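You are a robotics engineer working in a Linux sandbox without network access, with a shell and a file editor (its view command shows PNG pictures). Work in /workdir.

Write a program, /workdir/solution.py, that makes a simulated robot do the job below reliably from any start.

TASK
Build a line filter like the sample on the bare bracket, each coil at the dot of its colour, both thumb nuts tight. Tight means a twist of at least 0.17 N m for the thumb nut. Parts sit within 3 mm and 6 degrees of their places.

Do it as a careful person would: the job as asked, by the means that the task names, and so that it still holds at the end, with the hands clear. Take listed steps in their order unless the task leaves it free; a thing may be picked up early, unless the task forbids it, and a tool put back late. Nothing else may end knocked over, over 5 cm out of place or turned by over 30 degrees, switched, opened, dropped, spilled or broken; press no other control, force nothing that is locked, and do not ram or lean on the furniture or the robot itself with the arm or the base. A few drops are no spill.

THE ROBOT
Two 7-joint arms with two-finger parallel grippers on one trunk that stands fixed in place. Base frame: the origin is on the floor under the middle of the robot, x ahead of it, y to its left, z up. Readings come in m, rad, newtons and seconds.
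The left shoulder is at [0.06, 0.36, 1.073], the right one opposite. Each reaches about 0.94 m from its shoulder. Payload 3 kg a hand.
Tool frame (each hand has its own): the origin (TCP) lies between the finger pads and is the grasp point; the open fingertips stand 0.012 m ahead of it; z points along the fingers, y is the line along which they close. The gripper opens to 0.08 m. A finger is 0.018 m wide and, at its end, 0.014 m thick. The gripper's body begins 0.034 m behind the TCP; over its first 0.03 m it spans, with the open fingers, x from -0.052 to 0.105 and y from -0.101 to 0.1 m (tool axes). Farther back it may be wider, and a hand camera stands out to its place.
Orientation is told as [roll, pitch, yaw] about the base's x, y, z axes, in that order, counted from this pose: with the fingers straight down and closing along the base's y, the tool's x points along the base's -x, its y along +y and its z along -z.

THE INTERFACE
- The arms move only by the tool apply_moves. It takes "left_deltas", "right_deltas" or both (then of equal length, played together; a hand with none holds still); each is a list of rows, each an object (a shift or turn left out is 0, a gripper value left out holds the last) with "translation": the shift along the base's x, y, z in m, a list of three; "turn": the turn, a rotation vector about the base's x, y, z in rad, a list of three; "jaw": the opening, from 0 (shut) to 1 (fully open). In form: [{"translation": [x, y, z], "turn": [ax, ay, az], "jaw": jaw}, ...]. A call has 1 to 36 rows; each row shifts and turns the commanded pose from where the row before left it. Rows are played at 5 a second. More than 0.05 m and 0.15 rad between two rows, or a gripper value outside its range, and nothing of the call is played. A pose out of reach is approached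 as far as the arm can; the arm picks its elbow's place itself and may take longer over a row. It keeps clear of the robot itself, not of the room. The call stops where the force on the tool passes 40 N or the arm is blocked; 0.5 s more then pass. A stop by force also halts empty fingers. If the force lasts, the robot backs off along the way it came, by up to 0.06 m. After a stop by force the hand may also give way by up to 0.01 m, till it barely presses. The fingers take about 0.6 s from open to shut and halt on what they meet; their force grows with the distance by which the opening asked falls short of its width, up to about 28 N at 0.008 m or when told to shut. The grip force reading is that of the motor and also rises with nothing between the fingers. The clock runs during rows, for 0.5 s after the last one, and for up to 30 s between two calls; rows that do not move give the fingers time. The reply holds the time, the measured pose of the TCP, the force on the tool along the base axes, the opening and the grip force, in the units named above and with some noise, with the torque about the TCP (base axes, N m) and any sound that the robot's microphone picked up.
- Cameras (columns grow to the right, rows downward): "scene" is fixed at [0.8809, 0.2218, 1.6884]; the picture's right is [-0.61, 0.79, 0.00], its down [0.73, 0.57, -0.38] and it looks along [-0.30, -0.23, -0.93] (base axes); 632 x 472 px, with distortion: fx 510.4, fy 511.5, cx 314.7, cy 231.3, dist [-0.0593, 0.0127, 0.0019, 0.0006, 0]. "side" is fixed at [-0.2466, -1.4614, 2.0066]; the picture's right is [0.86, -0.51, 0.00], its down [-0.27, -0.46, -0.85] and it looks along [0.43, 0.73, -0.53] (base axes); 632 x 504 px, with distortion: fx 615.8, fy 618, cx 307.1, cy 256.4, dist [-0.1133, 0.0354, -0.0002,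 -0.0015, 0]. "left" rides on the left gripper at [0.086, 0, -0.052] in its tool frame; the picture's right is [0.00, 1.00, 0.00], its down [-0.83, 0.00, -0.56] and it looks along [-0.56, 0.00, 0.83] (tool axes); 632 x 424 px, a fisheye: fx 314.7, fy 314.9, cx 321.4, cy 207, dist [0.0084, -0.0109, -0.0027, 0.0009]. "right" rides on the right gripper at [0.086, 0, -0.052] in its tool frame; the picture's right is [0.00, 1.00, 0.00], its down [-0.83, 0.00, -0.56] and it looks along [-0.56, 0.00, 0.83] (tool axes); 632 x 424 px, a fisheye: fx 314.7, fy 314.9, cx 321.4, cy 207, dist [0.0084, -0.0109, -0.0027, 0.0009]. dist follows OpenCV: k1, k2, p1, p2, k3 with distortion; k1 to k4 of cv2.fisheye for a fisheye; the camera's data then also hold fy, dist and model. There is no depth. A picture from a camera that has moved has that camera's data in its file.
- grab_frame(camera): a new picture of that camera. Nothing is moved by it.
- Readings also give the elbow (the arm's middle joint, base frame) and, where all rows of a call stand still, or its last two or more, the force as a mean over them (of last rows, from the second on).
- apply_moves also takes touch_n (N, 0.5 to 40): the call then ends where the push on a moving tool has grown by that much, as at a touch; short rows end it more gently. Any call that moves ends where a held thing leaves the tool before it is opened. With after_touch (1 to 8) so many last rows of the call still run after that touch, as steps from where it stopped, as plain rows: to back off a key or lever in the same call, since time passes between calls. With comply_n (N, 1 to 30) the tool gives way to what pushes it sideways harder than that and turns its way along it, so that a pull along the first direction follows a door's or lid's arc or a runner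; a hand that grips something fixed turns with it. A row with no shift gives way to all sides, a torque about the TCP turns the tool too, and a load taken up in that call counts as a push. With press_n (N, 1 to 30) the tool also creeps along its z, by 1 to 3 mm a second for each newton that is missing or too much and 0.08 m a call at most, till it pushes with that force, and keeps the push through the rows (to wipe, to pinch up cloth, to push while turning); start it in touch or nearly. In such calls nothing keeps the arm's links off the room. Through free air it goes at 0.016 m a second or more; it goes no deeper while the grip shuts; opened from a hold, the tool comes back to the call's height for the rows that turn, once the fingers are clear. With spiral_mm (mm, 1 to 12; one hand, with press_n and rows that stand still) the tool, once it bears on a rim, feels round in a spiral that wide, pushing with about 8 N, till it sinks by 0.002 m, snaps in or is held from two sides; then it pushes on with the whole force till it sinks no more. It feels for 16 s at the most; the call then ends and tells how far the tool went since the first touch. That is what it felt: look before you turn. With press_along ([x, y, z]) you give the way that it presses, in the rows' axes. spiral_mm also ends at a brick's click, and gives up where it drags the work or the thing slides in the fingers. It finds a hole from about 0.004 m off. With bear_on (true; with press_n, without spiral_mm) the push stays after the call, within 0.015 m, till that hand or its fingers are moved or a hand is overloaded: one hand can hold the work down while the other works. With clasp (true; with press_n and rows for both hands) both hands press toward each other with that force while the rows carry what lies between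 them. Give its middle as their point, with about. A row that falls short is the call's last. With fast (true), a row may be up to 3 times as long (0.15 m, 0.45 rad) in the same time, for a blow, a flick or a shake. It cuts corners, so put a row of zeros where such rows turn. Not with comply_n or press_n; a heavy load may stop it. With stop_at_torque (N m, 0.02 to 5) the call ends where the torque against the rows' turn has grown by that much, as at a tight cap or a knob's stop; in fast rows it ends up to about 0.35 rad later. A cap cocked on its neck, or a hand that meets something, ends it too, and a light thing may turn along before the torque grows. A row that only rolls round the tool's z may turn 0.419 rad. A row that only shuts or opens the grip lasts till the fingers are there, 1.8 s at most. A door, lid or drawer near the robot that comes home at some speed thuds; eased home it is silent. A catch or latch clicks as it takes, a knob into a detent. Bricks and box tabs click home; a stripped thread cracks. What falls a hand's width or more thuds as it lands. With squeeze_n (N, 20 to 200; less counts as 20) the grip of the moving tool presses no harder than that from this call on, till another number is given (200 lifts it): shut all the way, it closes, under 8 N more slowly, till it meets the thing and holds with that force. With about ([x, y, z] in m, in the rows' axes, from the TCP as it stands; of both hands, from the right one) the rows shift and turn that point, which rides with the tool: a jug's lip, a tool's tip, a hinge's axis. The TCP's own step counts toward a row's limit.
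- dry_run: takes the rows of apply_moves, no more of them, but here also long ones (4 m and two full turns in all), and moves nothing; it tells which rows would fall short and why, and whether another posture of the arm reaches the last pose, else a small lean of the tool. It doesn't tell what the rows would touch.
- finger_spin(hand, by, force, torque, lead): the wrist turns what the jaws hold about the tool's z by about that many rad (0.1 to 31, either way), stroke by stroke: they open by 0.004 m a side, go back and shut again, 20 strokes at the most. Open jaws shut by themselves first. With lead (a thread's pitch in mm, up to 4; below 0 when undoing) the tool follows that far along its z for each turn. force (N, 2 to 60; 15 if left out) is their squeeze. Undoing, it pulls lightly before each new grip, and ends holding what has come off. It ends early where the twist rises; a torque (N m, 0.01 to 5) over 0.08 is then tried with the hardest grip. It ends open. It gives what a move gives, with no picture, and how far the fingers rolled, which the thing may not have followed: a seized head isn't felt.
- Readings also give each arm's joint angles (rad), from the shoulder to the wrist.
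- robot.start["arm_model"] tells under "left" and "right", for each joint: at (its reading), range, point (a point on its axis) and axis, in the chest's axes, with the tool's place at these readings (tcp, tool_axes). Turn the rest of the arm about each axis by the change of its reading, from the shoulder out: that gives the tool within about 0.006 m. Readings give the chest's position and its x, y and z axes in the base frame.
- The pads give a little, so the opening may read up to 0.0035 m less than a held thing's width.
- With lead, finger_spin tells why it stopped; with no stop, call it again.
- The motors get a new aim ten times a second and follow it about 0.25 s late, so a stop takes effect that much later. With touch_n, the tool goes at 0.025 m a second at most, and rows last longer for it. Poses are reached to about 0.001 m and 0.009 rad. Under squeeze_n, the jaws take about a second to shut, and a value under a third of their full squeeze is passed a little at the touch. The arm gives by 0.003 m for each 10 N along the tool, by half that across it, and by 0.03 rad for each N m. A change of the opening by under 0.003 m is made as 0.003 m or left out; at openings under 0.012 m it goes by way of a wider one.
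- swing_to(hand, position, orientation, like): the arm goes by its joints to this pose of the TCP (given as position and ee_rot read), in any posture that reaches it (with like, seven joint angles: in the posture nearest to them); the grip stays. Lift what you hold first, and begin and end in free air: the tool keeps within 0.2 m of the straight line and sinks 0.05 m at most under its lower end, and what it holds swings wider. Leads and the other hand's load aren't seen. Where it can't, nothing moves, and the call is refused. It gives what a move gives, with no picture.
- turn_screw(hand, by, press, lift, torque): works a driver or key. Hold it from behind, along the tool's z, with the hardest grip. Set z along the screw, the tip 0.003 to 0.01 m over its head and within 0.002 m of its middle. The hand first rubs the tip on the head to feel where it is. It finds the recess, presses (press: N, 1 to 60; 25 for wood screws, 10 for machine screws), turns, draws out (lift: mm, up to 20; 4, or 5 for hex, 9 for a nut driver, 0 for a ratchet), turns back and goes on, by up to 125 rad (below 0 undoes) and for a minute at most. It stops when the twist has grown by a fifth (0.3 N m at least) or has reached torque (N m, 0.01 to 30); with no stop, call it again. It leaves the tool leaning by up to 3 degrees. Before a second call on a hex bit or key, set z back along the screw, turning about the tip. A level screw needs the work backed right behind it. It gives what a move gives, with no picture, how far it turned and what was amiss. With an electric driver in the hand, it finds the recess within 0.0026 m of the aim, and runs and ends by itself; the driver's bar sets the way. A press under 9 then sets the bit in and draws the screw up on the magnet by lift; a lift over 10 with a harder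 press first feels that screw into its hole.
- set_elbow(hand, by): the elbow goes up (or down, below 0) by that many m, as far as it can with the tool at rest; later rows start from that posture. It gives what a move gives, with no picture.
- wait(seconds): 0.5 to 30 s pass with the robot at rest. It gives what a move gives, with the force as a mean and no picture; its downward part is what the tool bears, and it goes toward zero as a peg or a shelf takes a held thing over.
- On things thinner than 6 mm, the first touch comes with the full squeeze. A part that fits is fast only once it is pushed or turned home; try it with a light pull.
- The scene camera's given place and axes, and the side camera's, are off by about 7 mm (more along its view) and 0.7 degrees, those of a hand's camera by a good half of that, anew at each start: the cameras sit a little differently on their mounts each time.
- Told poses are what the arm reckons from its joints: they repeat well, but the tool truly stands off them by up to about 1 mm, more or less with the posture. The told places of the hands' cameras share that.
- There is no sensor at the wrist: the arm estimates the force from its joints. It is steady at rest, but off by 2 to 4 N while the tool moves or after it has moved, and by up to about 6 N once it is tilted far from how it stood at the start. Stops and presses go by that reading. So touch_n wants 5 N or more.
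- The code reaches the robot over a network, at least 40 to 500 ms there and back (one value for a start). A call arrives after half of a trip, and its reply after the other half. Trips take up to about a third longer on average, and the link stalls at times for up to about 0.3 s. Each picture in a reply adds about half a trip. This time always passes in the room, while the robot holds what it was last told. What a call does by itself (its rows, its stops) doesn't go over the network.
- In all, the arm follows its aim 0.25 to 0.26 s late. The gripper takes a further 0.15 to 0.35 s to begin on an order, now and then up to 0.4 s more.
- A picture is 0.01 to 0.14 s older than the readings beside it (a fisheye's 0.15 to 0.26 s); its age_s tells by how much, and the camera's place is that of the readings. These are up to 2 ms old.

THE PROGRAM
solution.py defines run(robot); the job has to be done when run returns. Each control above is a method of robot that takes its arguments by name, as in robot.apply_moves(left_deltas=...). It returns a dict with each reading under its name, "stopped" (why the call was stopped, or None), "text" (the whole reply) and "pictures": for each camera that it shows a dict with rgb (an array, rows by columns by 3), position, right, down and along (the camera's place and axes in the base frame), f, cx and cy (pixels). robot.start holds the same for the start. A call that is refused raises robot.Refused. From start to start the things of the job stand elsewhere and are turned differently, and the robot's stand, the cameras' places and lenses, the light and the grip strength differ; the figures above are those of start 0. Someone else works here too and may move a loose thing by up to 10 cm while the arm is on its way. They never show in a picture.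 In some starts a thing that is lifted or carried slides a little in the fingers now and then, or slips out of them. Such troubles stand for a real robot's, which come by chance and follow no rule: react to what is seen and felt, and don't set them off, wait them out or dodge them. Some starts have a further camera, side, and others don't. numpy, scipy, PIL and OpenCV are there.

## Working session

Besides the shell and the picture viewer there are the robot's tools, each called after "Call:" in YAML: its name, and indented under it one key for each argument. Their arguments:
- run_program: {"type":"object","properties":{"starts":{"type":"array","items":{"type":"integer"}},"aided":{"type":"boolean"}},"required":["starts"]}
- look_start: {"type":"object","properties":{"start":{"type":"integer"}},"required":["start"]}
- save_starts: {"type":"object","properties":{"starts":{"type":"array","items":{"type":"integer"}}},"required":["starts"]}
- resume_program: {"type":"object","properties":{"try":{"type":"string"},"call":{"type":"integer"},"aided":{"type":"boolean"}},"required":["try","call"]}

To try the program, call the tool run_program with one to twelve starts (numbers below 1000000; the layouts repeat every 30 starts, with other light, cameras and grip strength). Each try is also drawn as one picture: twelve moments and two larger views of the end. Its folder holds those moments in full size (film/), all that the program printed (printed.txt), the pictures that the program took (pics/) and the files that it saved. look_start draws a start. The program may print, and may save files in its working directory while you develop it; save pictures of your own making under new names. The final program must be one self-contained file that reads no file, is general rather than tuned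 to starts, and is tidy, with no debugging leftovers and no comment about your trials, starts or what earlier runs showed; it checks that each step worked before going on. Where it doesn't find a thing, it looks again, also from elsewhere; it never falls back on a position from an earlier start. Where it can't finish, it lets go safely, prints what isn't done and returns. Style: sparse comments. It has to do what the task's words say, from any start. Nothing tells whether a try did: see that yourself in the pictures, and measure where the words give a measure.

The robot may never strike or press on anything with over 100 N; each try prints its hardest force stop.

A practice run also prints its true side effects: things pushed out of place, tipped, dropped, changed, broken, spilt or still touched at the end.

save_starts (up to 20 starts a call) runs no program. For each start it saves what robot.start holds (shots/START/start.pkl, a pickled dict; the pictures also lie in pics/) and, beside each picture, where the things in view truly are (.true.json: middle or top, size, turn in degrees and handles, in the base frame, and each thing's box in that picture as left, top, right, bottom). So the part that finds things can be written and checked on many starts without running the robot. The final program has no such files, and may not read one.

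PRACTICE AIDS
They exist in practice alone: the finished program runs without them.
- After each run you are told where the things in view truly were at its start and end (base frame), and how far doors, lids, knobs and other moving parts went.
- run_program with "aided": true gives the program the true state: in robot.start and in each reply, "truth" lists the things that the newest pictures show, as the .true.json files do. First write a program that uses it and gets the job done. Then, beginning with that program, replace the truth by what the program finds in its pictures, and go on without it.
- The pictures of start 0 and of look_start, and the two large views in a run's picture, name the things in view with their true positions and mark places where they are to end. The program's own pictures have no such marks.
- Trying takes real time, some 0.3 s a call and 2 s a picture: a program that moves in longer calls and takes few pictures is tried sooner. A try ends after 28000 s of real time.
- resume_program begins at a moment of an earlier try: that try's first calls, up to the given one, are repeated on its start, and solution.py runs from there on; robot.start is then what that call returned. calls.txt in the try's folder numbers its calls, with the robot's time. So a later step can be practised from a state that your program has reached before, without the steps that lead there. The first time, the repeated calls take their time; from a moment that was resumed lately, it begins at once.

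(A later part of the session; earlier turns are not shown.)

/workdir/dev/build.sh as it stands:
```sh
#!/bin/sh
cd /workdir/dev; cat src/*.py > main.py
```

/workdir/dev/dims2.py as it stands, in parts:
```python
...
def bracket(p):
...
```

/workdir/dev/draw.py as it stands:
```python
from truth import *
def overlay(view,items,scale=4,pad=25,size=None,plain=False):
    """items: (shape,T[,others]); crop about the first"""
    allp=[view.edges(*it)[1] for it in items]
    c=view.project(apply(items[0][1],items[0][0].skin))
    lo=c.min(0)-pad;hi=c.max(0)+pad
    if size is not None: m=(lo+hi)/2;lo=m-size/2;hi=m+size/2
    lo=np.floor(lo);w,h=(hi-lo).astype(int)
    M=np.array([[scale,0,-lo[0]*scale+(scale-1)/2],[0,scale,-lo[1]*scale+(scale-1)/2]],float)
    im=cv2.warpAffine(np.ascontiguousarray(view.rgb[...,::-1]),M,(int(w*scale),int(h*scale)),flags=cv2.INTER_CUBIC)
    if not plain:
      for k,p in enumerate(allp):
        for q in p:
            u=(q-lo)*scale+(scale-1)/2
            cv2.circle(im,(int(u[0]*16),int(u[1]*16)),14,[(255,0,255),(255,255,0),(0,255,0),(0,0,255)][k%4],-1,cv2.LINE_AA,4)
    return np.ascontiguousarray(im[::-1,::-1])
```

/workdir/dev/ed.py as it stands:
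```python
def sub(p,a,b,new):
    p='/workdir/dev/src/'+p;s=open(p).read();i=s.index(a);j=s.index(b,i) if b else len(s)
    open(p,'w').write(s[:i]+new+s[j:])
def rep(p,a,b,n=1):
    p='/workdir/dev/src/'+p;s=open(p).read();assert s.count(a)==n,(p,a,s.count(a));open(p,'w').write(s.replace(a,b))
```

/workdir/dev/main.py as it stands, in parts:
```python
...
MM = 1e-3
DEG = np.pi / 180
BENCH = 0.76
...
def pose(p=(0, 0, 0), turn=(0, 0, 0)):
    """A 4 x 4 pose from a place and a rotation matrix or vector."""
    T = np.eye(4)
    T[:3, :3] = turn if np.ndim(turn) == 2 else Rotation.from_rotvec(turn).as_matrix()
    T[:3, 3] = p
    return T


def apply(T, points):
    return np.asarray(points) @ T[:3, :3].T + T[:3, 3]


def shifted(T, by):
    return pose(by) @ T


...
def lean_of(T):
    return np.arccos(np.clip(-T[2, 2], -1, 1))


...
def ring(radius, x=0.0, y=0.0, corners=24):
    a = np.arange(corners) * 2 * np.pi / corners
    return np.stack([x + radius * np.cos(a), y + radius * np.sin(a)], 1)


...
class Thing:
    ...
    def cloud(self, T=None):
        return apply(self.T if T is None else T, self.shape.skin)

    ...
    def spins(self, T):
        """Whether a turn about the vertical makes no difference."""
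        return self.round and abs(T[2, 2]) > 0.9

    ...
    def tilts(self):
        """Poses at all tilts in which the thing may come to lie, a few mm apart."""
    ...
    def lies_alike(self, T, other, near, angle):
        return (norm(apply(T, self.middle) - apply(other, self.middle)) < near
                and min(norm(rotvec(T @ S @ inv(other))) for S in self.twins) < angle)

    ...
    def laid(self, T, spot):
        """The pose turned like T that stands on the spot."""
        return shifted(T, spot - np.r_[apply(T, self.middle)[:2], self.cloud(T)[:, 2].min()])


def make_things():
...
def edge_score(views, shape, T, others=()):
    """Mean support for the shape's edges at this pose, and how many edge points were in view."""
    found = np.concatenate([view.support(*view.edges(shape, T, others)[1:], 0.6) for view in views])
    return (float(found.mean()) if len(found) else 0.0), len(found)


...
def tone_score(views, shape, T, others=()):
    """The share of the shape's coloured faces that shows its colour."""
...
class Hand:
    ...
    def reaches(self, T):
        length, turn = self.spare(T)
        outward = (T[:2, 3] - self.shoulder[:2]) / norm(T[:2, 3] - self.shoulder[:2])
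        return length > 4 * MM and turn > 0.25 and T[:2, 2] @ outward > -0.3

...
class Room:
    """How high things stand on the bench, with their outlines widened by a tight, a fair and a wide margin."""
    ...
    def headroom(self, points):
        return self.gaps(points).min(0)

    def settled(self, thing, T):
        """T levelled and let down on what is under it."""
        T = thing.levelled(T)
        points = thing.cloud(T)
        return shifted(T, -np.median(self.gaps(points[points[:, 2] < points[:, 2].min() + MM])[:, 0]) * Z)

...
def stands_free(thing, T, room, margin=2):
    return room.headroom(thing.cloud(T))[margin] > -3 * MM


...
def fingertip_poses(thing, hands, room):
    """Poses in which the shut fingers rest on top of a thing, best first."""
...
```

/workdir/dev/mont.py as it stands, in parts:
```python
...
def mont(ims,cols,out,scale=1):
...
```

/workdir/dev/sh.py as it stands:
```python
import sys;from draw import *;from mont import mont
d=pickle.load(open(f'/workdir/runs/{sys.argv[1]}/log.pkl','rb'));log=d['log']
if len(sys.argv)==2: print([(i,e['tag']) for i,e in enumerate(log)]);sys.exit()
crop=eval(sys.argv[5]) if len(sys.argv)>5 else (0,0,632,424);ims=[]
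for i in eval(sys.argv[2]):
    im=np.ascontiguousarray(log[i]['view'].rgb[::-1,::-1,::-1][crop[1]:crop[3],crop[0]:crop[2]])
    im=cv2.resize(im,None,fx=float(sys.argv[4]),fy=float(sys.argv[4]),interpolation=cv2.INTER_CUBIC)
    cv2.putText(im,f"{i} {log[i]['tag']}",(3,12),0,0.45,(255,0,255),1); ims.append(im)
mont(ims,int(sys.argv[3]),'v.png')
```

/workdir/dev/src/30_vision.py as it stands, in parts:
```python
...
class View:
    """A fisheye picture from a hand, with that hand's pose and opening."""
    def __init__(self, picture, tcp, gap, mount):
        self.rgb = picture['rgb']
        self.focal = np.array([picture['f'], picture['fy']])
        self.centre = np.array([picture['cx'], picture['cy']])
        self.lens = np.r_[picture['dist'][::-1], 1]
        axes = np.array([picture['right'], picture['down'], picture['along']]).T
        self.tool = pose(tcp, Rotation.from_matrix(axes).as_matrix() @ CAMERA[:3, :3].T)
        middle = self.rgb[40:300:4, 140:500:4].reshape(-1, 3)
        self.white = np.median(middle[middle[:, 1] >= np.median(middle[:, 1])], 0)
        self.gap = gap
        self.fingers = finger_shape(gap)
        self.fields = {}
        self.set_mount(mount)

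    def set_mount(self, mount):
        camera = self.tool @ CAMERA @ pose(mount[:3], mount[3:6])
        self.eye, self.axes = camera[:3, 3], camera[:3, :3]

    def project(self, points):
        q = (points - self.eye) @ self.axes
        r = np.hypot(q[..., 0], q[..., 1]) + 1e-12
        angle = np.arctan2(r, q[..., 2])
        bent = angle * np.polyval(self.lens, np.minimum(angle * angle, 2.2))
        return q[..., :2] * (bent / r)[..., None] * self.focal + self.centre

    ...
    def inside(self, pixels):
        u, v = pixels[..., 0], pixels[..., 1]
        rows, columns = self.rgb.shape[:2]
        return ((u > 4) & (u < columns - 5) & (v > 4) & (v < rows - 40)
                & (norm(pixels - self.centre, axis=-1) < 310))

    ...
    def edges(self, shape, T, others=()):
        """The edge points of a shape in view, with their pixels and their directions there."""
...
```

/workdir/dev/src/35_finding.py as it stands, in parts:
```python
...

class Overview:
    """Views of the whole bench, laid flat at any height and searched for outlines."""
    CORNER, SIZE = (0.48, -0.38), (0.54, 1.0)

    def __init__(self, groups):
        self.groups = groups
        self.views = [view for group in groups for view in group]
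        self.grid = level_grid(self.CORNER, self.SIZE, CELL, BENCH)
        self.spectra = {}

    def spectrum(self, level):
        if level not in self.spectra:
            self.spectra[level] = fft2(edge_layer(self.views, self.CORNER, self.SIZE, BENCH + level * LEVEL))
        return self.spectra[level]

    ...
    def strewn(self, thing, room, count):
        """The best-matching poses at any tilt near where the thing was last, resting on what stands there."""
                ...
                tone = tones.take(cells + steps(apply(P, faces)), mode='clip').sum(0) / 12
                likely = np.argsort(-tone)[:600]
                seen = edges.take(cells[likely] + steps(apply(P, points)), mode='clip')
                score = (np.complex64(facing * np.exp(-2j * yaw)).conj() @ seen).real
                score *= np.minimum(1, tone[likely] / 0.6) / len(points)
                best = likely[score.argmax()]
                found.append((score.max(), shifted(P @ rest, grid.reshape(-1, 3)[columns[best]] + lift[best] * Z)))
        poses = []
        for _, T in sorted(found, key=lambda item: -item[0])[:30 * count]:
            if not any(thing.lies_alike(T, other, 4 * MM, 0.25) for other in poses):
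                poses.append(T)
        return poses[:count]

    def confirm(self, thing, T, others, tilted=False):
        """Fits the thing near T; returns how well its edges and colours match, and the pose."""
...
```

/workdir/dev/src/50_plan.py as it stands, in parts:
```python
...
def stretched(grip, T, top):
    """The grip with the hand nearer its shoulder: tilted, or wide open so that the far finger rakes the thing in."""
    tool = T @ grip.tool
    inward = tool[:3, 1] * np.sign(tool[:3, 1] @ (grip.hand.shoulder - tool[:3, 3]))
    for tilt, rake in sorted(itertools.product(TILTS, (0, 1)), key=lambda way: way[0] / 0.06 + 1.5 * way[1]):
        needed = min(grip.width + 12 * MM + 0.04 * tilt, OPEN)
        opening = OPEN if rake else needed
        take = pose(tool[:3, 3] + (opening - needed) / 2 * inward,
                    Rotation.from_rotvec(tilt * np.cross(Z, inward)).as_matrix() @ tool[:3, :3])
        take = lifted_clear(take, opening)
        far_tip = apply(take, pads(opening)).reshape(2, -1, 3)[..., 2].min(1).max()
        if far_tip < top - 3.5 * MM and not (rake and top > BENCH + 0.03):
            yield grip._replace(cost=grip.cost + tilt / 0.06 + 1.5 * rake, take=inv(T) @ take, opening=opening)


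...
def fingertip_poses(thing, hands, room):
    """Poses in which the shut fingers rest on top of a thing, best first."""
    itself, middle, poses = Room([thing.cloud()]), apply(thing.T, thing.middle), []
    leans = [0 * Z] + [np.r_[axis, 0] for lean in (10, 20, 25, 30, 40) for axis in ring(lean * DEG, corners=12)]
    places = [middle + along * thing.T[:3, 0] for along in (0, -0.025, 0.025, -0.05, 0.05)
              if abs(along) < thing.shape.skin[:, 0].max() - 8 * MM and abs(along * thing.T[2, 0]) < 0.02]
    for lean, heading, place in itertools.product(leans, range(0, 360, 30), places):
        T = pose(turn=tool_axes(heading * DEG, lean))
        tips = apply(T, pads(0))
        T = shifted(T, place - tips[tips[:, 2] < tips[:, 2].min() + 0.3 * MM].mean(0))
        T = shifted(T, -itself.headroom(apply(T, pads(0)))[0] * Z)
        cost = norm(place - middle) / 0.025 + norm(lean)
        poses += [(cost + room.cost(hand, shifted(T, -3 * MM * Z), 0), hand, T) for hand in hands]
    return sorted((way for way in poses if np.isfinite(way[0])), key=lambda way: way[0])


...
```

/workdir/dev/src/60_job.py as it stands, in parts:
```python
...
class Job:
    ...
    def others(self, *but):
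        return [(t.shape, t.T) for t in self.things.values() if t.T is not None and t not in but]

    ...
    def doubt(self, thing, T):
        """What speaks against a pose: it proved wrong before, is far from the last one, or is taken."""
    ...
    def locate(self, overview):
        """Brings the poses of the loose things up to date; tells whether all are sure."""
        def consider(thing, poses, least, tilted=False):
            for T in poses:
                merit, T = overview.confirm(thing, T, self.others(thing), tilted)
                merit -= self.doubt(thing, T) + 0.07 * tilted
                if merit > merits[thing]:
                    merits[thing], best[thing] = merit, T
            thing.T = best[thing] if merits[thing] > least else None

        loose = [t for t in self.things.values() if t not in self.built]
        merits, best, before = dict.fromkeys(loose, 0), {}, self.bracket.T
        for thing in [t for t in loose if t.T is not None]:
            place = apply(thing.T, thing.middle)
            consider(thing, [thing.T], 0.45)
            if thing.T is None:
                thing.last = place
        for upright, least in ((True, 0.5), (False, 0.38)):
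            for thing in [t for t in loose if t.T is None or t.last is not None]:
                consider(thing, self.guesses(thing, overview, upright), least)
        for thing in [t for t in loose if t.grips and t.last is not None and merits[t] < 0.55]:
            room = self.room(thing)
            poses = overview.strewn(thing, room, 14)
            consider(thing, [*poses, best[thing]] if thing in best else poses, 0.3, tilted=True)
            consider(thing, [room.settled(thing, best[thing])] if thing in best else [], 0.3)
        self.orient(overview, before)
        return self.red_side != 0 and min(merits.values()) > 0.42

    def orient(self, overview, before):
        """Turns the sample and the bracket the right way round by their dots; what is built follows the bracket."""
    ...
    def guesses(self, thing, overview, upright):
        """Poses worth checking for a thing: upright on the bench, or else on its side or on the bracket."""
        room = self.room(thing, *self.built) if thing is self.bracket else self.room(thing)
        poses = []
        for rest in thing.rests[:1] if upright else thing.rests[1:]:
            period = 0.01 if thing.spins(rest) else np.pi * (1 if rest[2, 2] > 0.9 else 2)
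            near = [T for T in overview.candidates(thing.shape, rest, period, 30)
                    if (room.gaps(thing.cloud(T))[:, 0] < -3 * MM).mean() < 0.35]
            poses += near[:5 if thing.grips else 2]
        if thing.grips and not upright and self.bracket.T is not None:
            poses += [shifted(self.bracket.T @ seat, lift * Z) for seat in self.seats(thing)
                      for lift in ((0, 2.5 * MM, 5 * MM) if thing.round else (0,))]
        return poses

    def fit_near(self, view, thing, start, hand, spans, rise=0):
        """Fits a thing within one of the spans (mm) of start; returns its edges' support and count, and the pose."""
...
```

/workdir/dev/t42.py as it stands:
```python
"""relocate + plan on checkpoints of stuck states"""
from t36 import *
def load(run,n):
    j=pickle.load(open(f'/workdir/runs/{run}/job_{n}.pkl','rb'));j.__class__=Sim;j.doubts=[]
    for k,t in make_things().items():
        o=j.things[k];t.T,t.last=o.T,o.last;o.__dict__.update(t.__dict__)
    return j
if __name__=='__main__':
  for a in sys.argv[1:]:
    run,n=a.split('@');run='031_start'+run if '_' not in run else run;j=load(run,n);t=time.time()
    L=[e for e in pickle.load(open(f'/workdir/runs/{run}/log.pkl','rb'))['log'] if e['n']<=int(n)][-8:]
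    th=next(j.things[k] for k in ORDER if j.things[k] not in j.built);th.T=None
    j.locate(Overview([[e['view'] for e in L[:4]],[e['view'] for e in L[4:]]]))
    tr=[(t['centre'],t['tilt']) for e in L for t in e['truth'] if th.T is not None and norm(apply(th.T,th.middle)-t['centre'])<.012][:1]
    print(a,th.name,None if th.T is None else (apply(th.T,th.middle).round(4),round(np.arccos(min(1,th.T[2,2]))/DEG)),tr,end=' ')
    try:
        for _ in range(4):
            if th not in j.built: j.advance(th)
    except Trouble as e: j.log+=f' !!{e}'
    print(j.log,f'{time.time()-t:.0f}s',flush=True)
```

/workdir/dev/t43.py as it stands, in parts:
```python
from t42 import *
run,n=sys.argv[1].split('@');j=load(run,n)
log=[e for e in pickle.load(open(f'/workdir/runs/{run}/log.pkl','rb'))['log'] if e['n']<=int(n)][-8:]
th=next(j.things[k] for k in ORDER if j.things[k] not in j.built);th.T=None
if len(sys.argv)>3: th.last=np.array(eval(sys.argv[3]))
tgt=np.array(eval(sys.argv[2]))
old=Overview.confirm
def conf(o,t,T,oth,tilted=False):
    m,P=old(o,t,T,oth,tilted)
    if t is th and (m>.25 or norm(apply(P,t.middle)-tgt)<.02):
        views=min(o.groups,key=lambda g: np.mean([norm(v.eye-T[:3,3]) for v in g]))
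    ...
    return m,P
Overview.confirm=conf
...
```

View /workdir/dev/v.png

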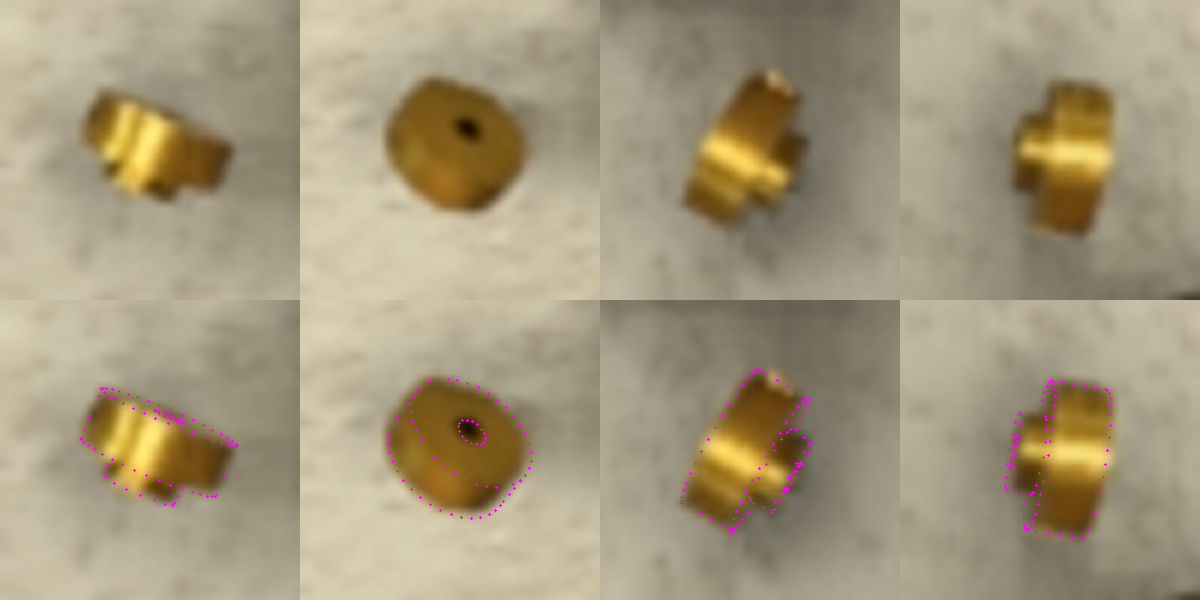

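```bash
cd /workdir/dev; export OMP_NUM_THREADS=1; timeout 200 python t43.py 032_start6018@506 '[.662,.054,.771]' '[.656,.066,.881]'; python sh.py 032_start6018 'range(89,97)' 4 0.6
```

```text
False 0.33 [ 0.8215 -0.0428  0.7711] [ 0.  1. -0.] 187 [  0.33 538.  ] 1.0 0.12
False 0.34 [ 0.8257 -0.0814  0.7711] [-0.  1. -0.] 212 [  0.34 543.  ] 0.99 0.12
False 0.25 [ 0.9671 -0.0368  0.771 ] [0. 1. 0.] 318 [  0.44 486.  ] 0.35 0.12
True 0.49 [0.5782 0.1289 0.7693] [-0.04  0.    1.  ] 112 [  0.49 336.  ] 0.85 0.0
True 0.37 [0.6682 0.0248 0.7764] [ 0.07 -0.2   0.98] 30 [  0.37 553.  ] 0.81 0.0
True 0.34 [0.6676 0.0242 0.7769] [-0.06 -0.8   0.6 ] 31 [  0.34 588.  ] 0.87 0.0
True 0.27 [0.6064 0.1044 0.8409] [ 0.02  1.   -0.03] 103 [  0.27 238.  ] 0.79 0.0
True 0.3 [0.604  0.0972 0.8446] [ 0.   -0.83  0.55] 103 [  0.3 309. ] 0.78 0.0
True 0.27 [0.5824 0.0787 0.7888] [-0.17 -0.92 -0.36] 85 [  0.27 288.  ] 0.69 0.0
True 0.38 [0.6437 0.05   0.7722] [ 0.01  0.99 -0.11] 19 [  0.38 441.  ] 0.92 0.0
True 0.42 [0.5894 0.0425 0.771 ] [-0.01 -0.24 -0.97] 73 [  0.42 353.  ] 0.96 0.0
True 0.35 [0.6155 0.0877 0.8417] [0.01 0.63 0.78] 91 [  0.35 334.  ] 0.93 0.0
True 0.31 [0.5884 0.0543 0.7782] [ 0.14  0.74 -0.66] 74 [  0.31 330.  ] 0.93 0.0
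True 0.34 [0.5828 0.0892 0.7749] [ 0.06 -1.    0.01] 87 [  0.34 276.  ] 0.77 0.0
True 0.33 [0.6115 0.0856 0.8421] [0.02 0.27 0.96] 93 [  0.33 339.  ] 0.91 0.0
True 0.32 [0.6041 0.0827 0.8461] [ 0.05 -0.83  0.55] 99 [  0.32 346.  ] 0.78 0.0
True 0.38 [ 0.8192 -0.0791  0.7758] [ 0.01  0.91 -0.42] 206 [  0.38 548.  ] 0.99 0.12
False 0.44 [0.5776 0.1286 0.7673] [ 0. -0.  1.] 113 [  0.44 336.  ] 0.85 0.0
[0.656 0.066 0.881] False
```

View /workdir/dev/v.png

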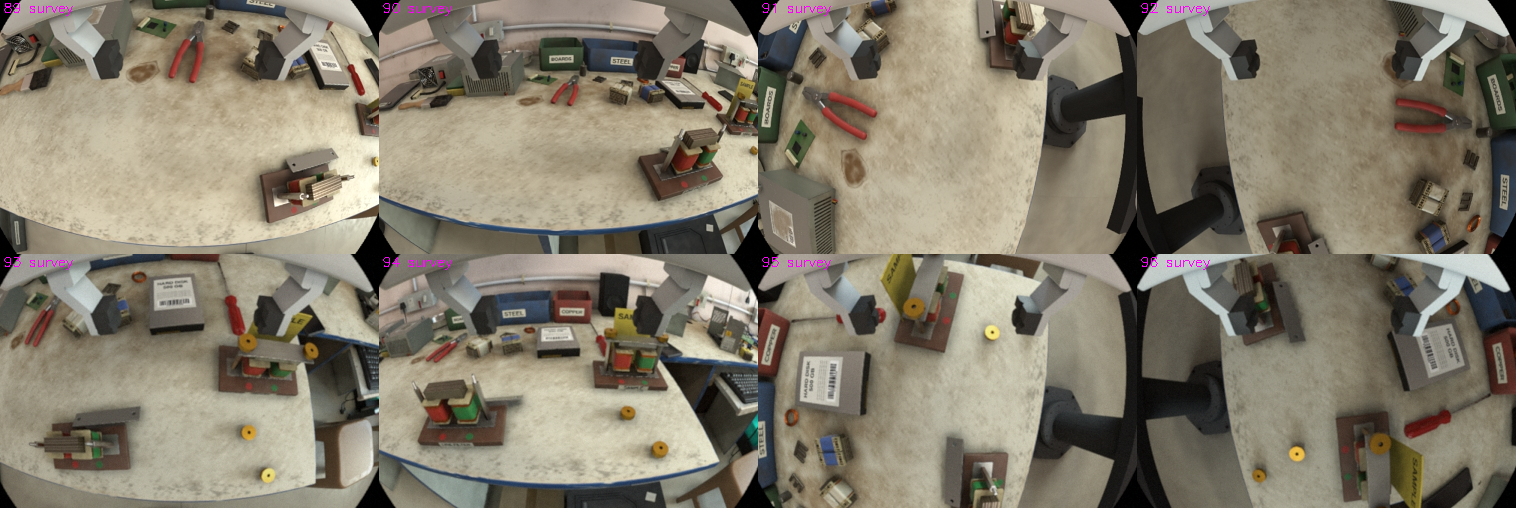

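```bash
cd /workdir/dev; export OMP_NUM_THREADS=1; rm -rf src_old4; cp -r src src_old4; python - <<'E'
from ed import *
rep('30_vision.py',"""        self.fields = {}
        self.set_mount(mount)
""","""        self.fields = {}
        self.blind = np.zeros(self.rgb.shape[:2], np.uint8)
        self.set_mount(mount)

    def without(self, known):
        \"\"\"The same view, blind to the edges of the known things.\"\"\"
        view = copy.copy(self)
        view.blind = self.blind.copy()
        for shape, T in known:
            _, pixels, along = self.edges(shape, T, [other for other in known if other[1] is not T])
            cv2.polylines(view.blind, np.int32(np.rint(np.stack([pixels - 2 * along, pixels + 2 * along], 1))), False, 1, 3)
        return view
""")
rep('30_vision.py',"""        return ((u > 4) & (u < columns - 5) & (v > 4) & (v < rows - 40)
                & (norm(pixels - self.centre, axis=-1) < 310))""","""        return ((u > 4) & (u < columns - 5) & (v > 4) & (v < rows - 40) & (norm(pixels - self.centre, axis=-1) < 310)
                & (self.blind[np.int32(v + 0.5).clip(0, rows - 1), np.int32(u + 0.5).clip(0, columns - 1)] == 0))""")
sub('60_job.py',"        def consider(thing, poses, least, tilted=False):","        self.orient(overview, before)",'''        def consider(thing, poses, least, seen=overview, tilted=False):
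            for T in poses:
                merit, T = seen.confirm(thing, T, self.others(thing), tilted)
                merit -= self.doubt(thing, T) + 0.07 * tilted
                if merit > merits[thing]:
                    merits[thing], best[thing] = merit, T
            thing.T = best[thing] if merits[thing] > least else None

        loose = [t for t in self.things.values() if t not in self.built]
        merits, best, before = dict.fromkeys(loose, 0), {}, self.bracket.T
        for thing in [t for t in loose if t.T is not None]:
            place = apply(thing.T, thing.middle)
            consider(thing, [thing.T], 0.45)
            if thing.T is None and thing.last is None:
                thing.last = place
        for upright, least in ((True, 0.5), (False, 0.38)):
            for thing in [t for t in loose if t.T is None or t.last is not None]:
                consider(thing, self.guesses(thing, overview, upright), least)
        for thing in [t for t in loose if t.grips and t.last is not None and merits[t] < 0.55]:
            room, rest = self.room(thing), overview.without(self.others(thing))
            poses, earlier = rest.strewn(thing, room, 14), [best[thing]] if thing in best else []
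            merits[thing] = 0
            consider(thing, earlier, 0.3, rest)
            consider(thing, poses + earlier, 0.3, rest, tilted=True)
            flat = [best[thing]] if thing in best else []
            if thing.round:
                flat += ways_to_lie(thing, poses)
            consider(thing, [room.settled(thing, T) for T in flat], 0.3, rest)
''')
rep('35_finding.py',"""    def spectrum(self, level):""","""    def without(self, known):
        return Overview([[view.without(known) for view in group] for group in self.groups])

    def spectrum(self, level):""")
rep('35_finding.py',"""class Overview:""","""def ways_to_lie(thing, poses):
    \"\"\"All the ways that a thing can lie flat at the places of the first few poses.\"\"\"
    spots = []
    for spot in [apply(T, thing.middle) for T in poses]:
        if all(norm(spot - other) > thing.radius for other in spots):
            spots.append(spot)
    return [thing.laid(pose(turn=yaw * DEG * Z) @ rest, spot) for spot in spots[:4] for rest in thing.rests
            for yaw in range(0, 1 if thing.spins(rest) else 360, 15)]


class Overview:""")
E
sh build.sh; cat >> truth.py <<'E'
View.blind=np.zeros((424,632),np.uint8)
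E
cat truth.py; (timeout 560 python t35.py odd 0 > a.txt 2>&1 &) ; timeout 560 python t35.py odd 1 > b.txt 2>&1; cat a.txt b.txt
```

```text
import pickle,json,glob,sys
sys.path.insert(0,'/workdir/dev')
from main import *
np.set_printoptions(suppress=True,linewidth=170)
NAMES={'filter bracket':'bracket','laminated core':'core','laminated yoke':'yoke','clamp strap':'strap','red filter coil':'red coil','green filter coil':'green coil','sample filter':'sample'}
def from_truth(lst):
    out={};nuts=[]
    for t in lst:
        T=pose([*t['centre'][:2],BENCH],[0,0,t['yaw']*DEG])
        if t['name']=='thumb nut':
            if all(norm(T[:3,3]-n[:3,3])>.005 for n in nuts): nuts.append(T)
        elif t['name'] in NAMES: out[NAMES[t['name']]]=T
    out.update(zip(('first nut','second nut'),nuts));return out
def layout(s):
    lst=[t for f in glob.glob(f'/workdir/shots/{s%30}/pics/*.true.json') for t in json.load(open(f))['things']]
    out=from_truth(lst)
    extra={10:(.8604,-.2367,-90),22:(.889,-.119,-109.5),12:(.86,-.135,-90),15:(.81,-.085,-90),17:(.86,-.035,-90)}
    if 'sample' not in out and s%30 in extra: x,y,a=extra[s%30];out['sample']=pose([x,y,BENCH],[0,0,a*DEG])
    return out
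class Fake:
    def __init__(s,n): s.start=pickle.load(open(f'/workdir/shots/{n}/start.pkl','rb'))
View.blind=np.zeros((424,632),np.uint8)
odd_024_12_68_firstnut 145 True  flat 0.00/x0.34 tilt 0.62/x0.36 -> 0mm 145deg [] 27s
odd_026_3021_68_strap 5 True  flat 0.59/x0.32 tilt 0.00/x0.00 -> 3mm 0deg [] 4s
odd_026_4047_51_firstnut 0 True  flat 0.82/x0.37 tilt 0.82/x0.38 -> 1mm 0deg [] 27s
odd_031_6005_142_secondnut 0 True  flat 0.82/x0.45 tilt 0.82/x0.00 -> 2mm 0deg [] 32s
odd_031_6005_90_secondnut 0 True  flat 0.83/x0.38 tilt 0.83/x0.48 -> 2mm 0deg [] 32s
odd_031_6009_62_firstnut 40 True  flat 0.00/x0.32 tilt 0.00/x0.19 -> 6mm 9deg [] 32s
odd_031_6009_96_firstnut 13 True  flat 0.79/x0.32 tilt 0.00/x0.00 -> 2mm 0deg [] 10s
odd_031_6018_43_greencoil 17 True  flat 0.00/x0.00 tilt 0.71/x0.17 -> 2mm 12deg [] 26s
odd_031_6018_92_strap 31 True  flat 0.00/x0.51 tilt 0.52/x0.43 -> 9mm 180deg [] 31s
odd_032_6009_52_firstnut 0 True  flat 0.86/x0.35 tilt 0.86/x0.34 -> 1mm 0deg [] 27s
odd_032_6009_92_strap 16 True  flat 0.47/x0.40 tilt 0.53/x0.21 -> 2mm 0deg [] 41s
odd_032_6014_85_firstnut 54 True  flat 0.00/x0.37 tilt 0.52/x0.40 -> 5mm 0deg [] 27s
odd_032_6018_75_greencoil 178 True  flat 0.00/x0.00 tilt 0.00/x0.09 -> 7mm 88deg [] 31s
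odd_026_3016_19_core 4 True  flat 0.34/x0.22 tilt 0.50/x0.16 -> 1mm 4deg [] 68s
odd_026_4045_47_greencoil 9 False  flat 0.00/x0.00 tilt 0.77/x0.29 -> 1mm 9deg [] 31s
odd_026_4049_32_firstnut 0 True  flat 0.81/x0.35 tilt 0.82/x0.33 -> 1mm 0deg [] 28s
odd_031_6005_69_firstnut 0 False  flat 0.82/x0.38 tilt 0.83/x0.39 -> 1mm 0deg [] 33s
odd_031_6007_78_firstnut 0 True  flat 0.75/x0.32 tilt 0.75/x0.29 -> 1mm 0deg [] 32s
odd_031_6009_87_firstnut 29 True  flat 0.62/x0.31 tilt 0.00/x0.00 -> 3mm 0deg [] 5s
odd_031_6014_52_firstnut 0 False  flat 0.90/x0.37 tilt 0.92/x0.38 -> 1mm 0deg [] 31s
odd_031_6018_43_redcoil 179 False  flat 0.00/x0.49 tilt 0.00/x0.49 -> 314mm 90deg [] 28s
odd_031_6024_77_firstnut 0 True  flat 0.81/x0.35 tilt 0.81/x0.36 -> 1mm 0deg [] 27s
odd_032_6009_82_secondnut 174 True  flat 0.71/x0.36 tilt 0.74/x0.34 -> 1mm 0deg [] 31s
odd_032_6014_103_firstnut 0 False  flat 0.72/x0.37 tilt 0.72/x0.40 -> 0mm 0deg [] 32s
odd_032_6018_65_greencoil 178 False  flat 0.00/x0.10 tilt 0.00/x0.09 -> 5mm 91deg ['yoke'] 30s
odd_032_6018_97_strap 31 False  flat 0.00/x0.45 tilt 0.00/x0.44 -> 357mm 0deg [] 37s
```

```bash
cd /workdir/dev; export OMP_NUM_THREADS=1; cat > t45.py <<'E'
from t42 import *
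from draw import *;from mont import mont
ims=[]
for f in ('odd_032_6018_97_strap','odd_031_6018_92_strap'):
    tag,groups,W,name,t=pickle.load(open(f'cases/{f}.pkl','rb'));print(t['centre'],t['yaw'],t['tilt'],fmt(W['bracket']) if 0 else '')
    TH=make_things();th=TH[name];oth=[(TH[n].shape,T) for n,T in W.items() if T is not None and n!=name];res=[]
    o=Overview(groups);m=o.without(oth)
    for roll in (31,-31):
        T=pose(t['centre'],t['yaw']*DEG*Z)@pose(turn=roll*DEG*X)@pose(-th.middle)
        a,P=o.confirm(th,T,oth,True);b,Q=m.confirm(th,T,oth,True);res.append((a,P));print(roll,round(a,2),round(b,2),apply(P,th.middle).round(4),P[2,:3].round(2),[(np.round(edge_score([v],th.shape,P,oth),2)).tolist() for v in o.views],round(tone_score(o.views,th.shape,P,oth),2))
    P=max(res,key=lambda r:r[0])[1]
    room=Room([apply(T,s.skin) for s,T in oth]);print('gap',room.headroom(th.cloud(P)))
    th.last=np.r_[t['centre']]+[0,0,.1]
    for ov in (o,m):
        ps=ov.strewn(th,room,40);print([(k,round(norm(apply(T,th.middle)-t['centre'])*1e3),T[2,:3].round(1).tolist()) for k,T in enumerate(ps) if norm(apply(T,th.middle)-t['centre'])<.02])
    for k in (0,4,6,7): ims.append(overlay(o.views[k],[(th.shape,P,oth)],2,size=170))
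mont(ims,4,'v.png')
E
timeout 400 python t45.py
```

```text
[0.662, 0.054, 0.771] 98.0 31 
31 0.65 0.65 [0.6619 0.055  0.7708] [0.   0.49 0.87] [[0.58, 143.0], [0.5, 33.0], [0.79, 50.0], [0.75, 46.0], [0.74, 143.0], [0.48, 94.0], [0.64, 135.0], [0.68, 143.0]] 0.87
-31 0.35 0.35 [0.6665 0.0566 0.7708] [ 0.01 -0.5   0.86] [[0.35, 123.0], [0.0, 33.0], [0.33, 36.0], [0.4, 36.0], [0.32, 125.0], [0.14, 63.0], [0.4, 116.0], [0.44, 123.0]] 0.99
gap [-0.00182694 -0.05603604 -0.0570262 ]
[(39, 17, [0.1, -0.9, -0.5])]
[(19, 18, [-0.1, -0.8, 0.6]), (22, 16, [0.2, -0.9, -0.5]), (24, 6, [0.0, 0.7, -0.7]), (36, 7, [-0.1, -0.8, 0.6])]
[0.671, 0.105, 0.771] 85.0 31 
31 0.6 0.59 [0.6703 0.1055 0.7714] [0.01 0.49 0.87] [[0.73, 160.0], [0.63, 114.0], [0.59, 94.0], [0.62, 95.0], [0.6, 160.0], [0.34, 44.0], [0.65, 94.0], [0.69, 94.0]] 0.83
-31 0.43 0.43 [0.6722 0.106  0.7687] [-0.02 -0.27  0.96] [[0.23, 143.0], [0.09, 81.0], [0.15, 94.0], [0.23, 98.0], [0.4, 142.0], [0.02, 36.0], [0.52, 81.0], [0.56, 78.0]] 0.93
gap [-0.00027695 -0.00191914 -0.00545076]
[(1, 9, [-0.1, 0.9, 0.5]), (2, 11, [-0.0, 0.9, 0.4]), (11, 15, [-0.2, 0.9, 0.4])]
[(0, 9, [-0.1, 0.9, 0.5]), (1, 12, [0.1, 0.9, 0.4]), (3, 10, [0.1, -0.9, -0.5]), (4, 16, [-0.1, -0.9, -0.4]), (8, 14, [-0.2, 0.9, 0.4]), (9, 19, [-0.1, -0.9, -0.4]), (11, 10, [-0.0, 0.9, 0.4]), (13, 13, [0.1, -0.9, -0.5]), (14, 13, [-0.1, -0.9, -0.4]), (20, 20, [0.1, -0.9, -0.5]), (21, 11, [0.0, -1.0, -0.3]), (24, 17, [0.1, 0.9, 0.4]), (26, 7, [0.0, -1.0, -0.3]), (27, 15, [0.1, -0.9, -0.5]), (29, 7, [-0.1, -0.5, -0.8]), (31, 10, [0.0, -1.0, -0.3]), (35, 15, [0.0, -1.0, -0.3])]
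```

View /workdir/dev/v.png

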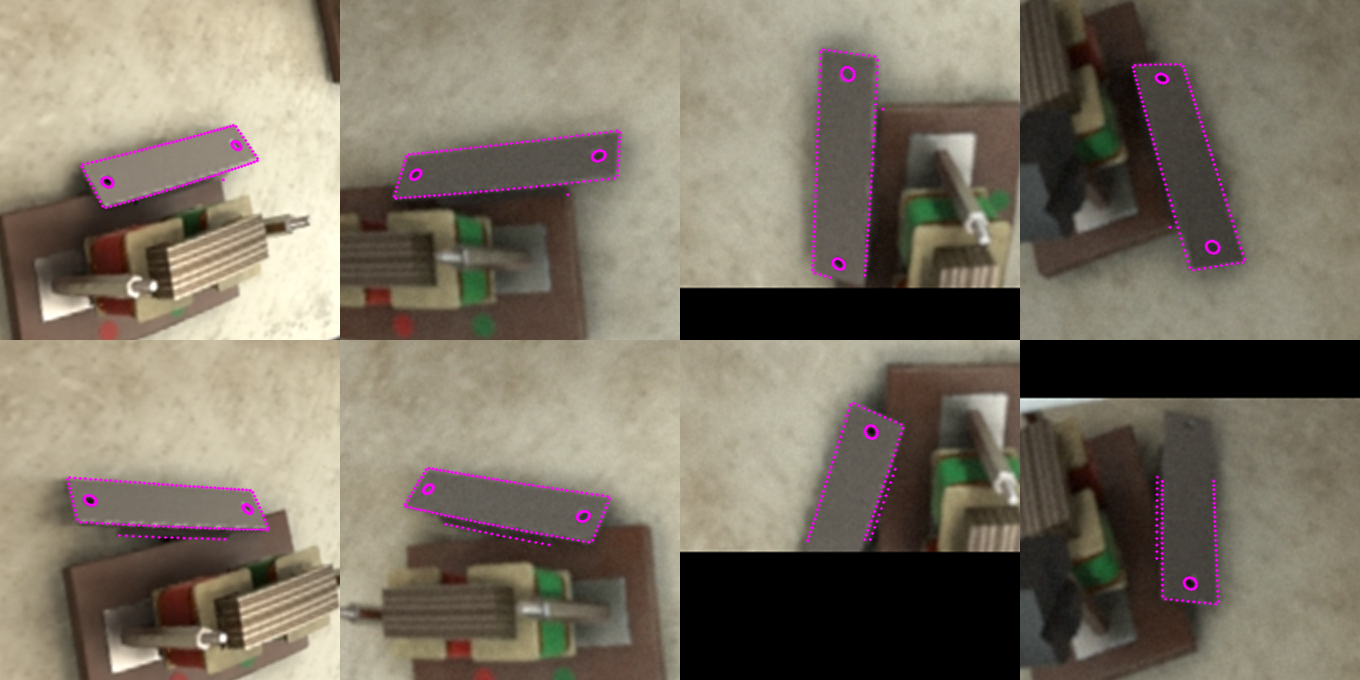

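```bash
cd /workdir/dev; export OMP_NUM_THREADS=1; rm cases/odd_031_6018_43_redcoil.pkl cases/odd_032_6018_65_greencoil.pkl cases/odd_032_6018_75_greencoil.pkl; cat > t46.py <<'E'
from t42 import *
for f in sys.argv[1:]:
    tag,groups,W,name,t=pickle.load(open(f'cases/{f}.pkl','rb'))
    TH=make_things();th=TH[name];oth=[(TH[n].shape,T) for n,T in W.items() if T is not None and n!=name]
    m=Overview(groups).without(oth);room=Room([apply(T,s.skin) for s,T in oth]);th.last=np.r_[t['centre']]+[.02,0,.1]
    t0=time.time();ps=m.strewn(th,room,120);t1=time.time();R=[m.confirm(th,T,oth,True) for T in ps]
    ok=[norm(apply(T,th.middle)-t['centre'])<.003 and abs(abs(T[2,2])-abs(np.cos(t['tilt']*DEG)))<.1 for _,T in R]
    print(f,len(th.tilts()),len(ps),f'{t1-t0:.0f}s {time.time()-t1:.0f}s','good',[(k,round(float(r[0]),2)) for k,r in enumerate(R) if ok[k]][:5],'bad',sorted([(round(float(r[0]),2),k,round(norm(apply(r[1],th.middle)-t['centre'])*1e3)) for k,r in enumerate(R) if not ok[k]])[::-1][:4],flush=True)
E
(timeout 560 python t46.py odd_032_6018_97_strap odd_031_6018_92_strap odd_031_6009_62_firstnut odd_026_3016_19_core > a.txt 2>&1 &) ; timeout 560 python t46.py odd_032_6014_85_firstnut flat_032_6024_87_firstnut odd_031_6018_43_greencoil odd_032_6009_92_strap odd_024_12_68_firstnut > b.txt 2>&1; sleep 20; cat a.txt b.txt
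```

```text
odd_032_6018_97_strap 152 120 80s 25s good [(94, 0.65)] bad [(0.51, 24, 5), (0.48, 70, 7), (0.41, 22, 13), (0.4, 62, 26)]
odd_031_6018_92_strap 152 120 72s 26s good [(29, 0.5), (58, 0.6), (82, 0.51)] bad [(0.53, 91, 5), (0.53, 56, 5), (0.52, 113, 5), (0.42, 3, 5)]
odd_031_6009_62_firstnut 11 120 22s 16s good [] bad [(0.23, 8, 79), (0.22, 19, 67), (0.17, 119, 123), (0.17, 68, 125)]
odd_032_6014_85_firstnut 11 118 28s 25s good [(20, 0.69), (24, 0.68), (43, 0.66), (44, 0.69), (46, 0.69)] bad [(0.53, 53, 2), (0.53, 38, 3), (0.53, 12, 3), (0.53, 8, 3)]
flat_032_6024_87_firstnut 11 120 21s 19s good [(2, 0.49), (36, 0.49), (56, 0.46)] bad [(0.38, 68, 2), (0.38, 38, 4), (0.37, 21, 4), (0.37, 7, 1)]
odd_031_6018_43_greencoil 100 120 45s 26s good [(0, 0.67), (1, 0.71), (2, 0.71), (3, 0.59), (9, 0.67)] bad [(0.61, 41, 5), (0.6, 19, 6), (0.58, 79, 7), (0.57, 48, 5)]
odd_032_6009_92_strap 152 120 71s 21s good [] bad [(0.45, 83, 130), (0.43, 65, 30), (0.42, 79, 124), (0.41, 28, 71)]
odd_024_12_68_firstnut 11 120 24s 22s good [(1, 0.61), (9, 0.62), (11, 0.61), (12, 0.31), (14, 0.3)] bad [(0.57, 6, 4), (0.56, 40, 4), (0.56, 16, 4), (0.55, 65, 4)]
```

```bash
cd /workdir/dev; export OMP_NUM_THREADS=1; python - <<'E'
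from ed import *
sub('35_finding.py',"def ways_to_lie","class Overview:","")
sub('60_job.py',"            room, rest = self.room(thing), overview.without","        self.orient(overview, before)",'''            room, unexplained = self.room(thing), overview.without(self.others(thing))
            earlier, merits[thing] = [best.pop(thing)] if thing in best else [], 0
            consider(thing, earlier, 0.3, unexplained)
            for T in earlier + unexplained.strewn(thing, room, 120):
                if merits[thing] < 0.62:
                    consider(thing, [T], 0.3, unexplained, tilted=True)
            consider(thing, [room.settled(thing, best[thing])] if thing in best else [], 0.3, unexplained)
''')
rep('35_finding.py',"sorted(found, key=lambda item: -item[0])[:30 * count]:\n            if not any(","sorted(found, key=lambda item: -item[0]):\n            if len(poses) < count and not any(")
rep('35_finding.py',"        return poses[:count]\n\n    def confirm","        return poses\n\n    def confirm")
rep('50_plan.py',"""        if far_tip < top - 3.5 * MM and not (rake and top > BENCH + 0.03):""","""        if far_tip < top - 3.5 * MM and not (rake and (top > BENCH + 0.025 or grip.hand.reaches(shifted(tool, 0.04 * Z)))):""")
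E
sh build.sh; (timeout 570 python t35.py odd 0 > a.txt 2>&1 &) ; timeout 570 python t35.py odd 1 > b.txt 2>&1; cat a.txt b.txt | cut -c1-110
```

```text
odd_024_12_68_firstnut 145 True  flat 0.00/x0.34 tilt 0.62/x0.36 -> 1mm 145deg [] 40s
odd_026_3021_68_strap 5 True  flat 0.59/x0.32 tilt 0.00/x0.00 -> 3mm 0deg [] 4s
odd_026_4047_51_firstnut 0 True  flat 0.80/x0.37 tilt 0.80/x0.38 -> 1mm 0deg [] 23s
odd_031_6005_142_secondnut 0 True  flat 0.81/x0.45 tilt 0.81/x0.00 -> 2mm 0deg [] 27s
odd_031_6005_90_secondnut 0 True  flat 0.83/x0.38 tilt 0.82/x0.38 -> 2mm 0deg [] 28s
odd_031_6009_62_firstnut 40 True  flat 0.00/x0.32 tilt 0.00/x0.37 -> 6mm 9deg [] 37s
odd_031_6009_96_firstnut 13 True  flat 0.79/x0.32 tilt 0.00/x0.00 -> 2mm 0deg [] 10s
odd_031_6018_43_greencoil 17 True  flat 0.00/x0.00 tilt 0.71/x0.00 -> 2mm 12deg [] 24s
odd_031_6024_77_firstnut 0 True  flat 0.81/x0.35 tilt 0.81/x0.36 -> 1mm 0deg [] 23s
odd_032_6009_82_secondnut 174 True  flat 0.71/x0.36 tilt 0.74/x0.34 -> 1mm 0deg [] 24s
odd_032_6014_103_firstnut 0 False  flat 0.71/x0.37 tilt 0.71/x0.40 -> 0mm 0deg [] 29s
odd_032_6018_97_strap 31 False  flat 0.00/x0.44 tilt 0.62/x0.44 -> 1mm 29deg [] 50s
odd_026_3016_19_core 4 True  flat 0.34/x0.22 tilt 0.50/x0.25 -> 1mm 4deg [] 102s
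odd_026_4045_47_greencoil 9 False  flat 0.00/x0.00 tilt 0.77/x0.00 -> 1mm 171deg [] 29s
odd_026_4049_32_firstnut 0 True  flat 0.81/x0.35 tilt 0.81/x0.33 -> 1mm 0deg [] 23s
odd_031_6005_69_firstnut 0 False  flat 0.82/x0.38 tilt 0.82/x0.39 -> 1mm 0deg [] 28s
odd_031_6007_78_firstnut 0 True  flat 0.75/x0.32 tilt 0.74/x0.29 -> 1mm 0deg [] 23s
odd_031_6009_87_firstnut 29 True  flat 0.62/x0.31 tilt 0.00/x0.00 -> 3mm 0deg [] 5s
odd_031_6014_52_firstnut 0 False  flat 0.89/x0.37 tilt 0.91/x0.38 -> 1mm 0deg [] 28s
odd_031_6018_92_strap 31 True  flat 0.00/x0.46 tilt 0.61/x0.43 -> 8mm 0deg [] 45s
odd_032_6009_52_firstnut 0 True  flat 0.85/x0.35 tilt 0.86/x0.34 -> 1mm 0deg [] 24s
odd_032_6009_92_strap 16 True  flat 0.47/x0.40 tilt 0.53/x0.48 -> 2mm 0deg [] 55s
odd_032_6014_85_firstnut 54 True  flat 0.00/x0.37 tilt 0.69/x0.40 -> 1mm 54deg [] 28s
```

```bash
cd /workdir/dev; export OMP_NUM_THREADS=1; python - <<'E'
from ed import *
rep('60_job.py',"""            consider(thing, [room.settled(thing, best[thing])] if thing in best else [], 0.3, unexplained)
""","""            if thing in best and thing.lies_alike(best[thing], flat := room.settled(thing, best[thing]), 5 * MM, 0.45):
                consider(thing, [flat], 0.3, unexplained)
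""")
E
sh build.sh; (timeout 570 python t42.py 032_start6018@506 6018@492 6014@305 6009@386 > a.txt 2>&1 &) ; timeout 570 python t42.py 032_start6024@431 032_start6009@465 6007@398 6024@384 032_start6009@300 > b.txt 2>&1; sleep 45; cat a.txt b.txt | cut -c1-330
```

```text
032_start6018@506 yoke (array([0.6124, 0.0904, 0.839 ]), 0) [([0.613, 0.09, 0.839], 180)]  86s
6018@492 strap (array([0.67  , 0.1055, 0.7713]), 29) [([0.671, 0.105, 0.771], 31)]  DRAG(str,l,c2.5,L20,[0.045 0.078 0.   ]) 61s
6014@305 first nut (array([0.6892, 0.2306, 0.7802]), 0) [([0.689, 0.231, 0.78], 0)]  fir:l3 RELAY(fir) 33s
6009@386 first nut (array([ 0.6425, -0.046 ,  0.7701]), 40) [([0.642, -0.046, 0.77], 40)]  fir:l8 RELAY(fir) 26s
032_start6024@431 first nut (array([ 0.6866, -0.0135,  0.7718]), 90) [([0.687, -0.014, 0.771], 90)]  fir:r7 RELAY(fir) 42s
032_start6009@465 second nut (array([ 0.6406, -0.0101,  0.7816]), 0) [([0.64, -0.01, 0.782], 174)]  !!no hand can get at the second nut 30s
6007@398 first nut (array([ 0.6812, -0.0175,  0.7806]), 0) [([0.682, -0.017, 0.78], 0)]  fir:r6 RELAY(fir) 30s
6024@384 first nut (array([0.6975, 0.044 , 0.7807]), 0) [([0.698, 0.043, 0.78], 0)]  RELAY(fir) 31s
032_start6009@300 first nut (array([ 0.6399, -0.0348,  0.7815]), 0) [([0.64, -0.035, 0.78], 0)]  fir:l3 RELAY(fir) 31s
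```

```bash
cd /workdir/dev; export OMP_NUM_THREADS=1; python - <<'E'
from ed import *
rep('50_plan.py',"""abs(along * thing.T[2, 0]) < 0.02]
""","""abs(along * thing.T[2, 0]) < 0.02]
    places += [middle + np.r_[aside, 0] for aside in ring(7 * MM, corners=6)]
""")
rep('50_plan.py',"""        cost = norm(place - middle) / 0.025 + norm(lean)
""","""        cost = 2.5 * norm(place - middle) / thing.radius + norm(lean)
""")
E
sh build.sh; sed -i 's/th=next(j.things\[k\] for k in ORDER if j.things\[k\] not in j.built);th.T=None/th=next(j.things[k] for k in ORDER if j.things[k] not in j.built and not (k=="yoke" and j.things[k].T is not None and j.in_place(j.things[k])));th.T=None/' t42.py; (timeout 570 python t42.py 032_start6018@506  > a.txt 2>&1 &) ; timeout 570 python t42.py 032_start6009@465 6018@492 > b.txt 2>&1; cat a.txt b.txt | cut -c1-330; cat t36.py
```

```text
032_start6009@465 second nut (array([ 0.6406, -0.0101,  0.7816]), 0) [([0.64, -0.01, 0.782], 174)]  !!no hand can get at the second nut 35s
6018@492 strap (array([0.67  , 0.1055, 0.7713]), 29) [([0.671, 0.105, 0.771], 31)]  DRAG(str,l,c2.5,L20,[0.045 0.078 0.   ]) 65s
"""offline plan of the whole job; arg2: seeds of a 10cm move"""
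from truth import *;import time
class Sim(Job):
    log=''
    def take_stock(s): pass
    def stand_back(s): pass
    def pick(s,th,g): s.cur=th;s.log+=f' {th.name[:3]}:{g.hand.side[0]}{g.cost:.0f}'*int(g.cost>2.5)
    def mount(s,h,goal): s.cur.T=goal;s.built.append(s.cur)
    def set_down(s,h,goal,tipped): s.cur.T=goal;s.log+=f' RELAY({s.cur.name[:3]})'
    def drag(s,th):
        room=s.room(th);d=best_drag(th,s.hands,room,s.free_spots(th,th.T,room))
        if d.hand: th.T=d.end;s.log+=f' DRAG({th.name[:3]},{d.hand.side[0]},c{d.cost:.1f},L{lean_of(d.start)/DEG:.0f},{d.way.round(3)})'
        return bool(d.hand)
    def build(s):
        for _ in range(16):
            waiting=[s.things[n] for n in ORDER if s.things[n] not in s.built]
            if not waiting: return
            if not any(s.fetch_ahead(t,waiting[:k]) for k,t in enumerate(waiting) if k): s.advance(waiting[0])
        s.log+=' LOOP'
def make(n):
    r=Fake(n%30);j=Sim(r);L=layout(n)
    for k,T in L.items(): j.things[k].T=T
    j.red_side=1;g=level_grid(Overview.CORNER,Overview.SIZE,CELL,BENCH);b=j.bracket.T[:3,3]
    j.bare=(g[...,0]>b[0]-.085)&(g[...,0]<b[0]+.2)&(abs(g[...,1])<.4)
    return j
if __name__=='__main__':
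  for n in eval(sys.argv[1]):
    j=make(n);t=time.time();rng=np.random.default_rng(n);mv=''
    if any(x.T is None for x in j.things.values()): print(n,'missing',[k for k,x in j.things.items() if x.T is None]);continue
    while n>=30 and not mv:
        th=j.things[ORDER[rng.integers(7)]];a=rng.uniform(0,7);T=shifted(th.T,rng.uniform(.05,.1)*np.array([np.cos(a),np.sin(a),0]))
        if stands_free(th,T,j.room(th)) and T[0,3]>j.bracket.T[0,3]-.06: th.T=T;mv=f'{th.name}->{T[:2,3].round(2)}'
    try: j.build()
    except Trouble as e: j.log+=f' !!{e}'
    print(n,mv,j.log,f'{time.time()-t:.0f}s',flush=True)
```

```bash
cd /workdir/dev; export OMP_NUM_THREADS=1; cat a.txt; cat > t47.py <<'E'
from t42 import *
j=load('032_start6009',465);th=j.things['second nut'];print(apply(inv(j.bracket.T),apply(th.T,th.middle))*1e3)
room=j.room(th);t=time.time();S=fingertip_poses(th,j.hands,room);print(len(S),time.time()-t)
for c,h,T in S[:4]: print(round(c,1),h.side,round(lean_of(T)/DEG),(apply(inv(j.bracket.T),T[:3,3])*1e3).round())
print(room.headroom(th.cloud()),[ (d,stands_free(th,shifted(th.T,j.bracket.T[:3,1]*-d),room,0)) for d in (.005,.009,.015,.022,.03)])
E
timeout 300 python t47.py
```

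```text
032_start6018@506 strap (array([0.6619, 0.0552, 0.7708]), 29) [([0.662, 0.054, 0.771], 31)]  DRAG(str,r,c3.5,L20,[ 0.078 -0.045  0.   ]) 100s
[-49.80160044 -24.2148961   20.21983468]
0 5.804812908172607
[-0.08954208 -0.09364208 -0.0936422 ] [(0.005, np.False_), (0.009, np.True_), (0.015, np.True_), (0.022, np.True_), (0.03, np.True_)]
```

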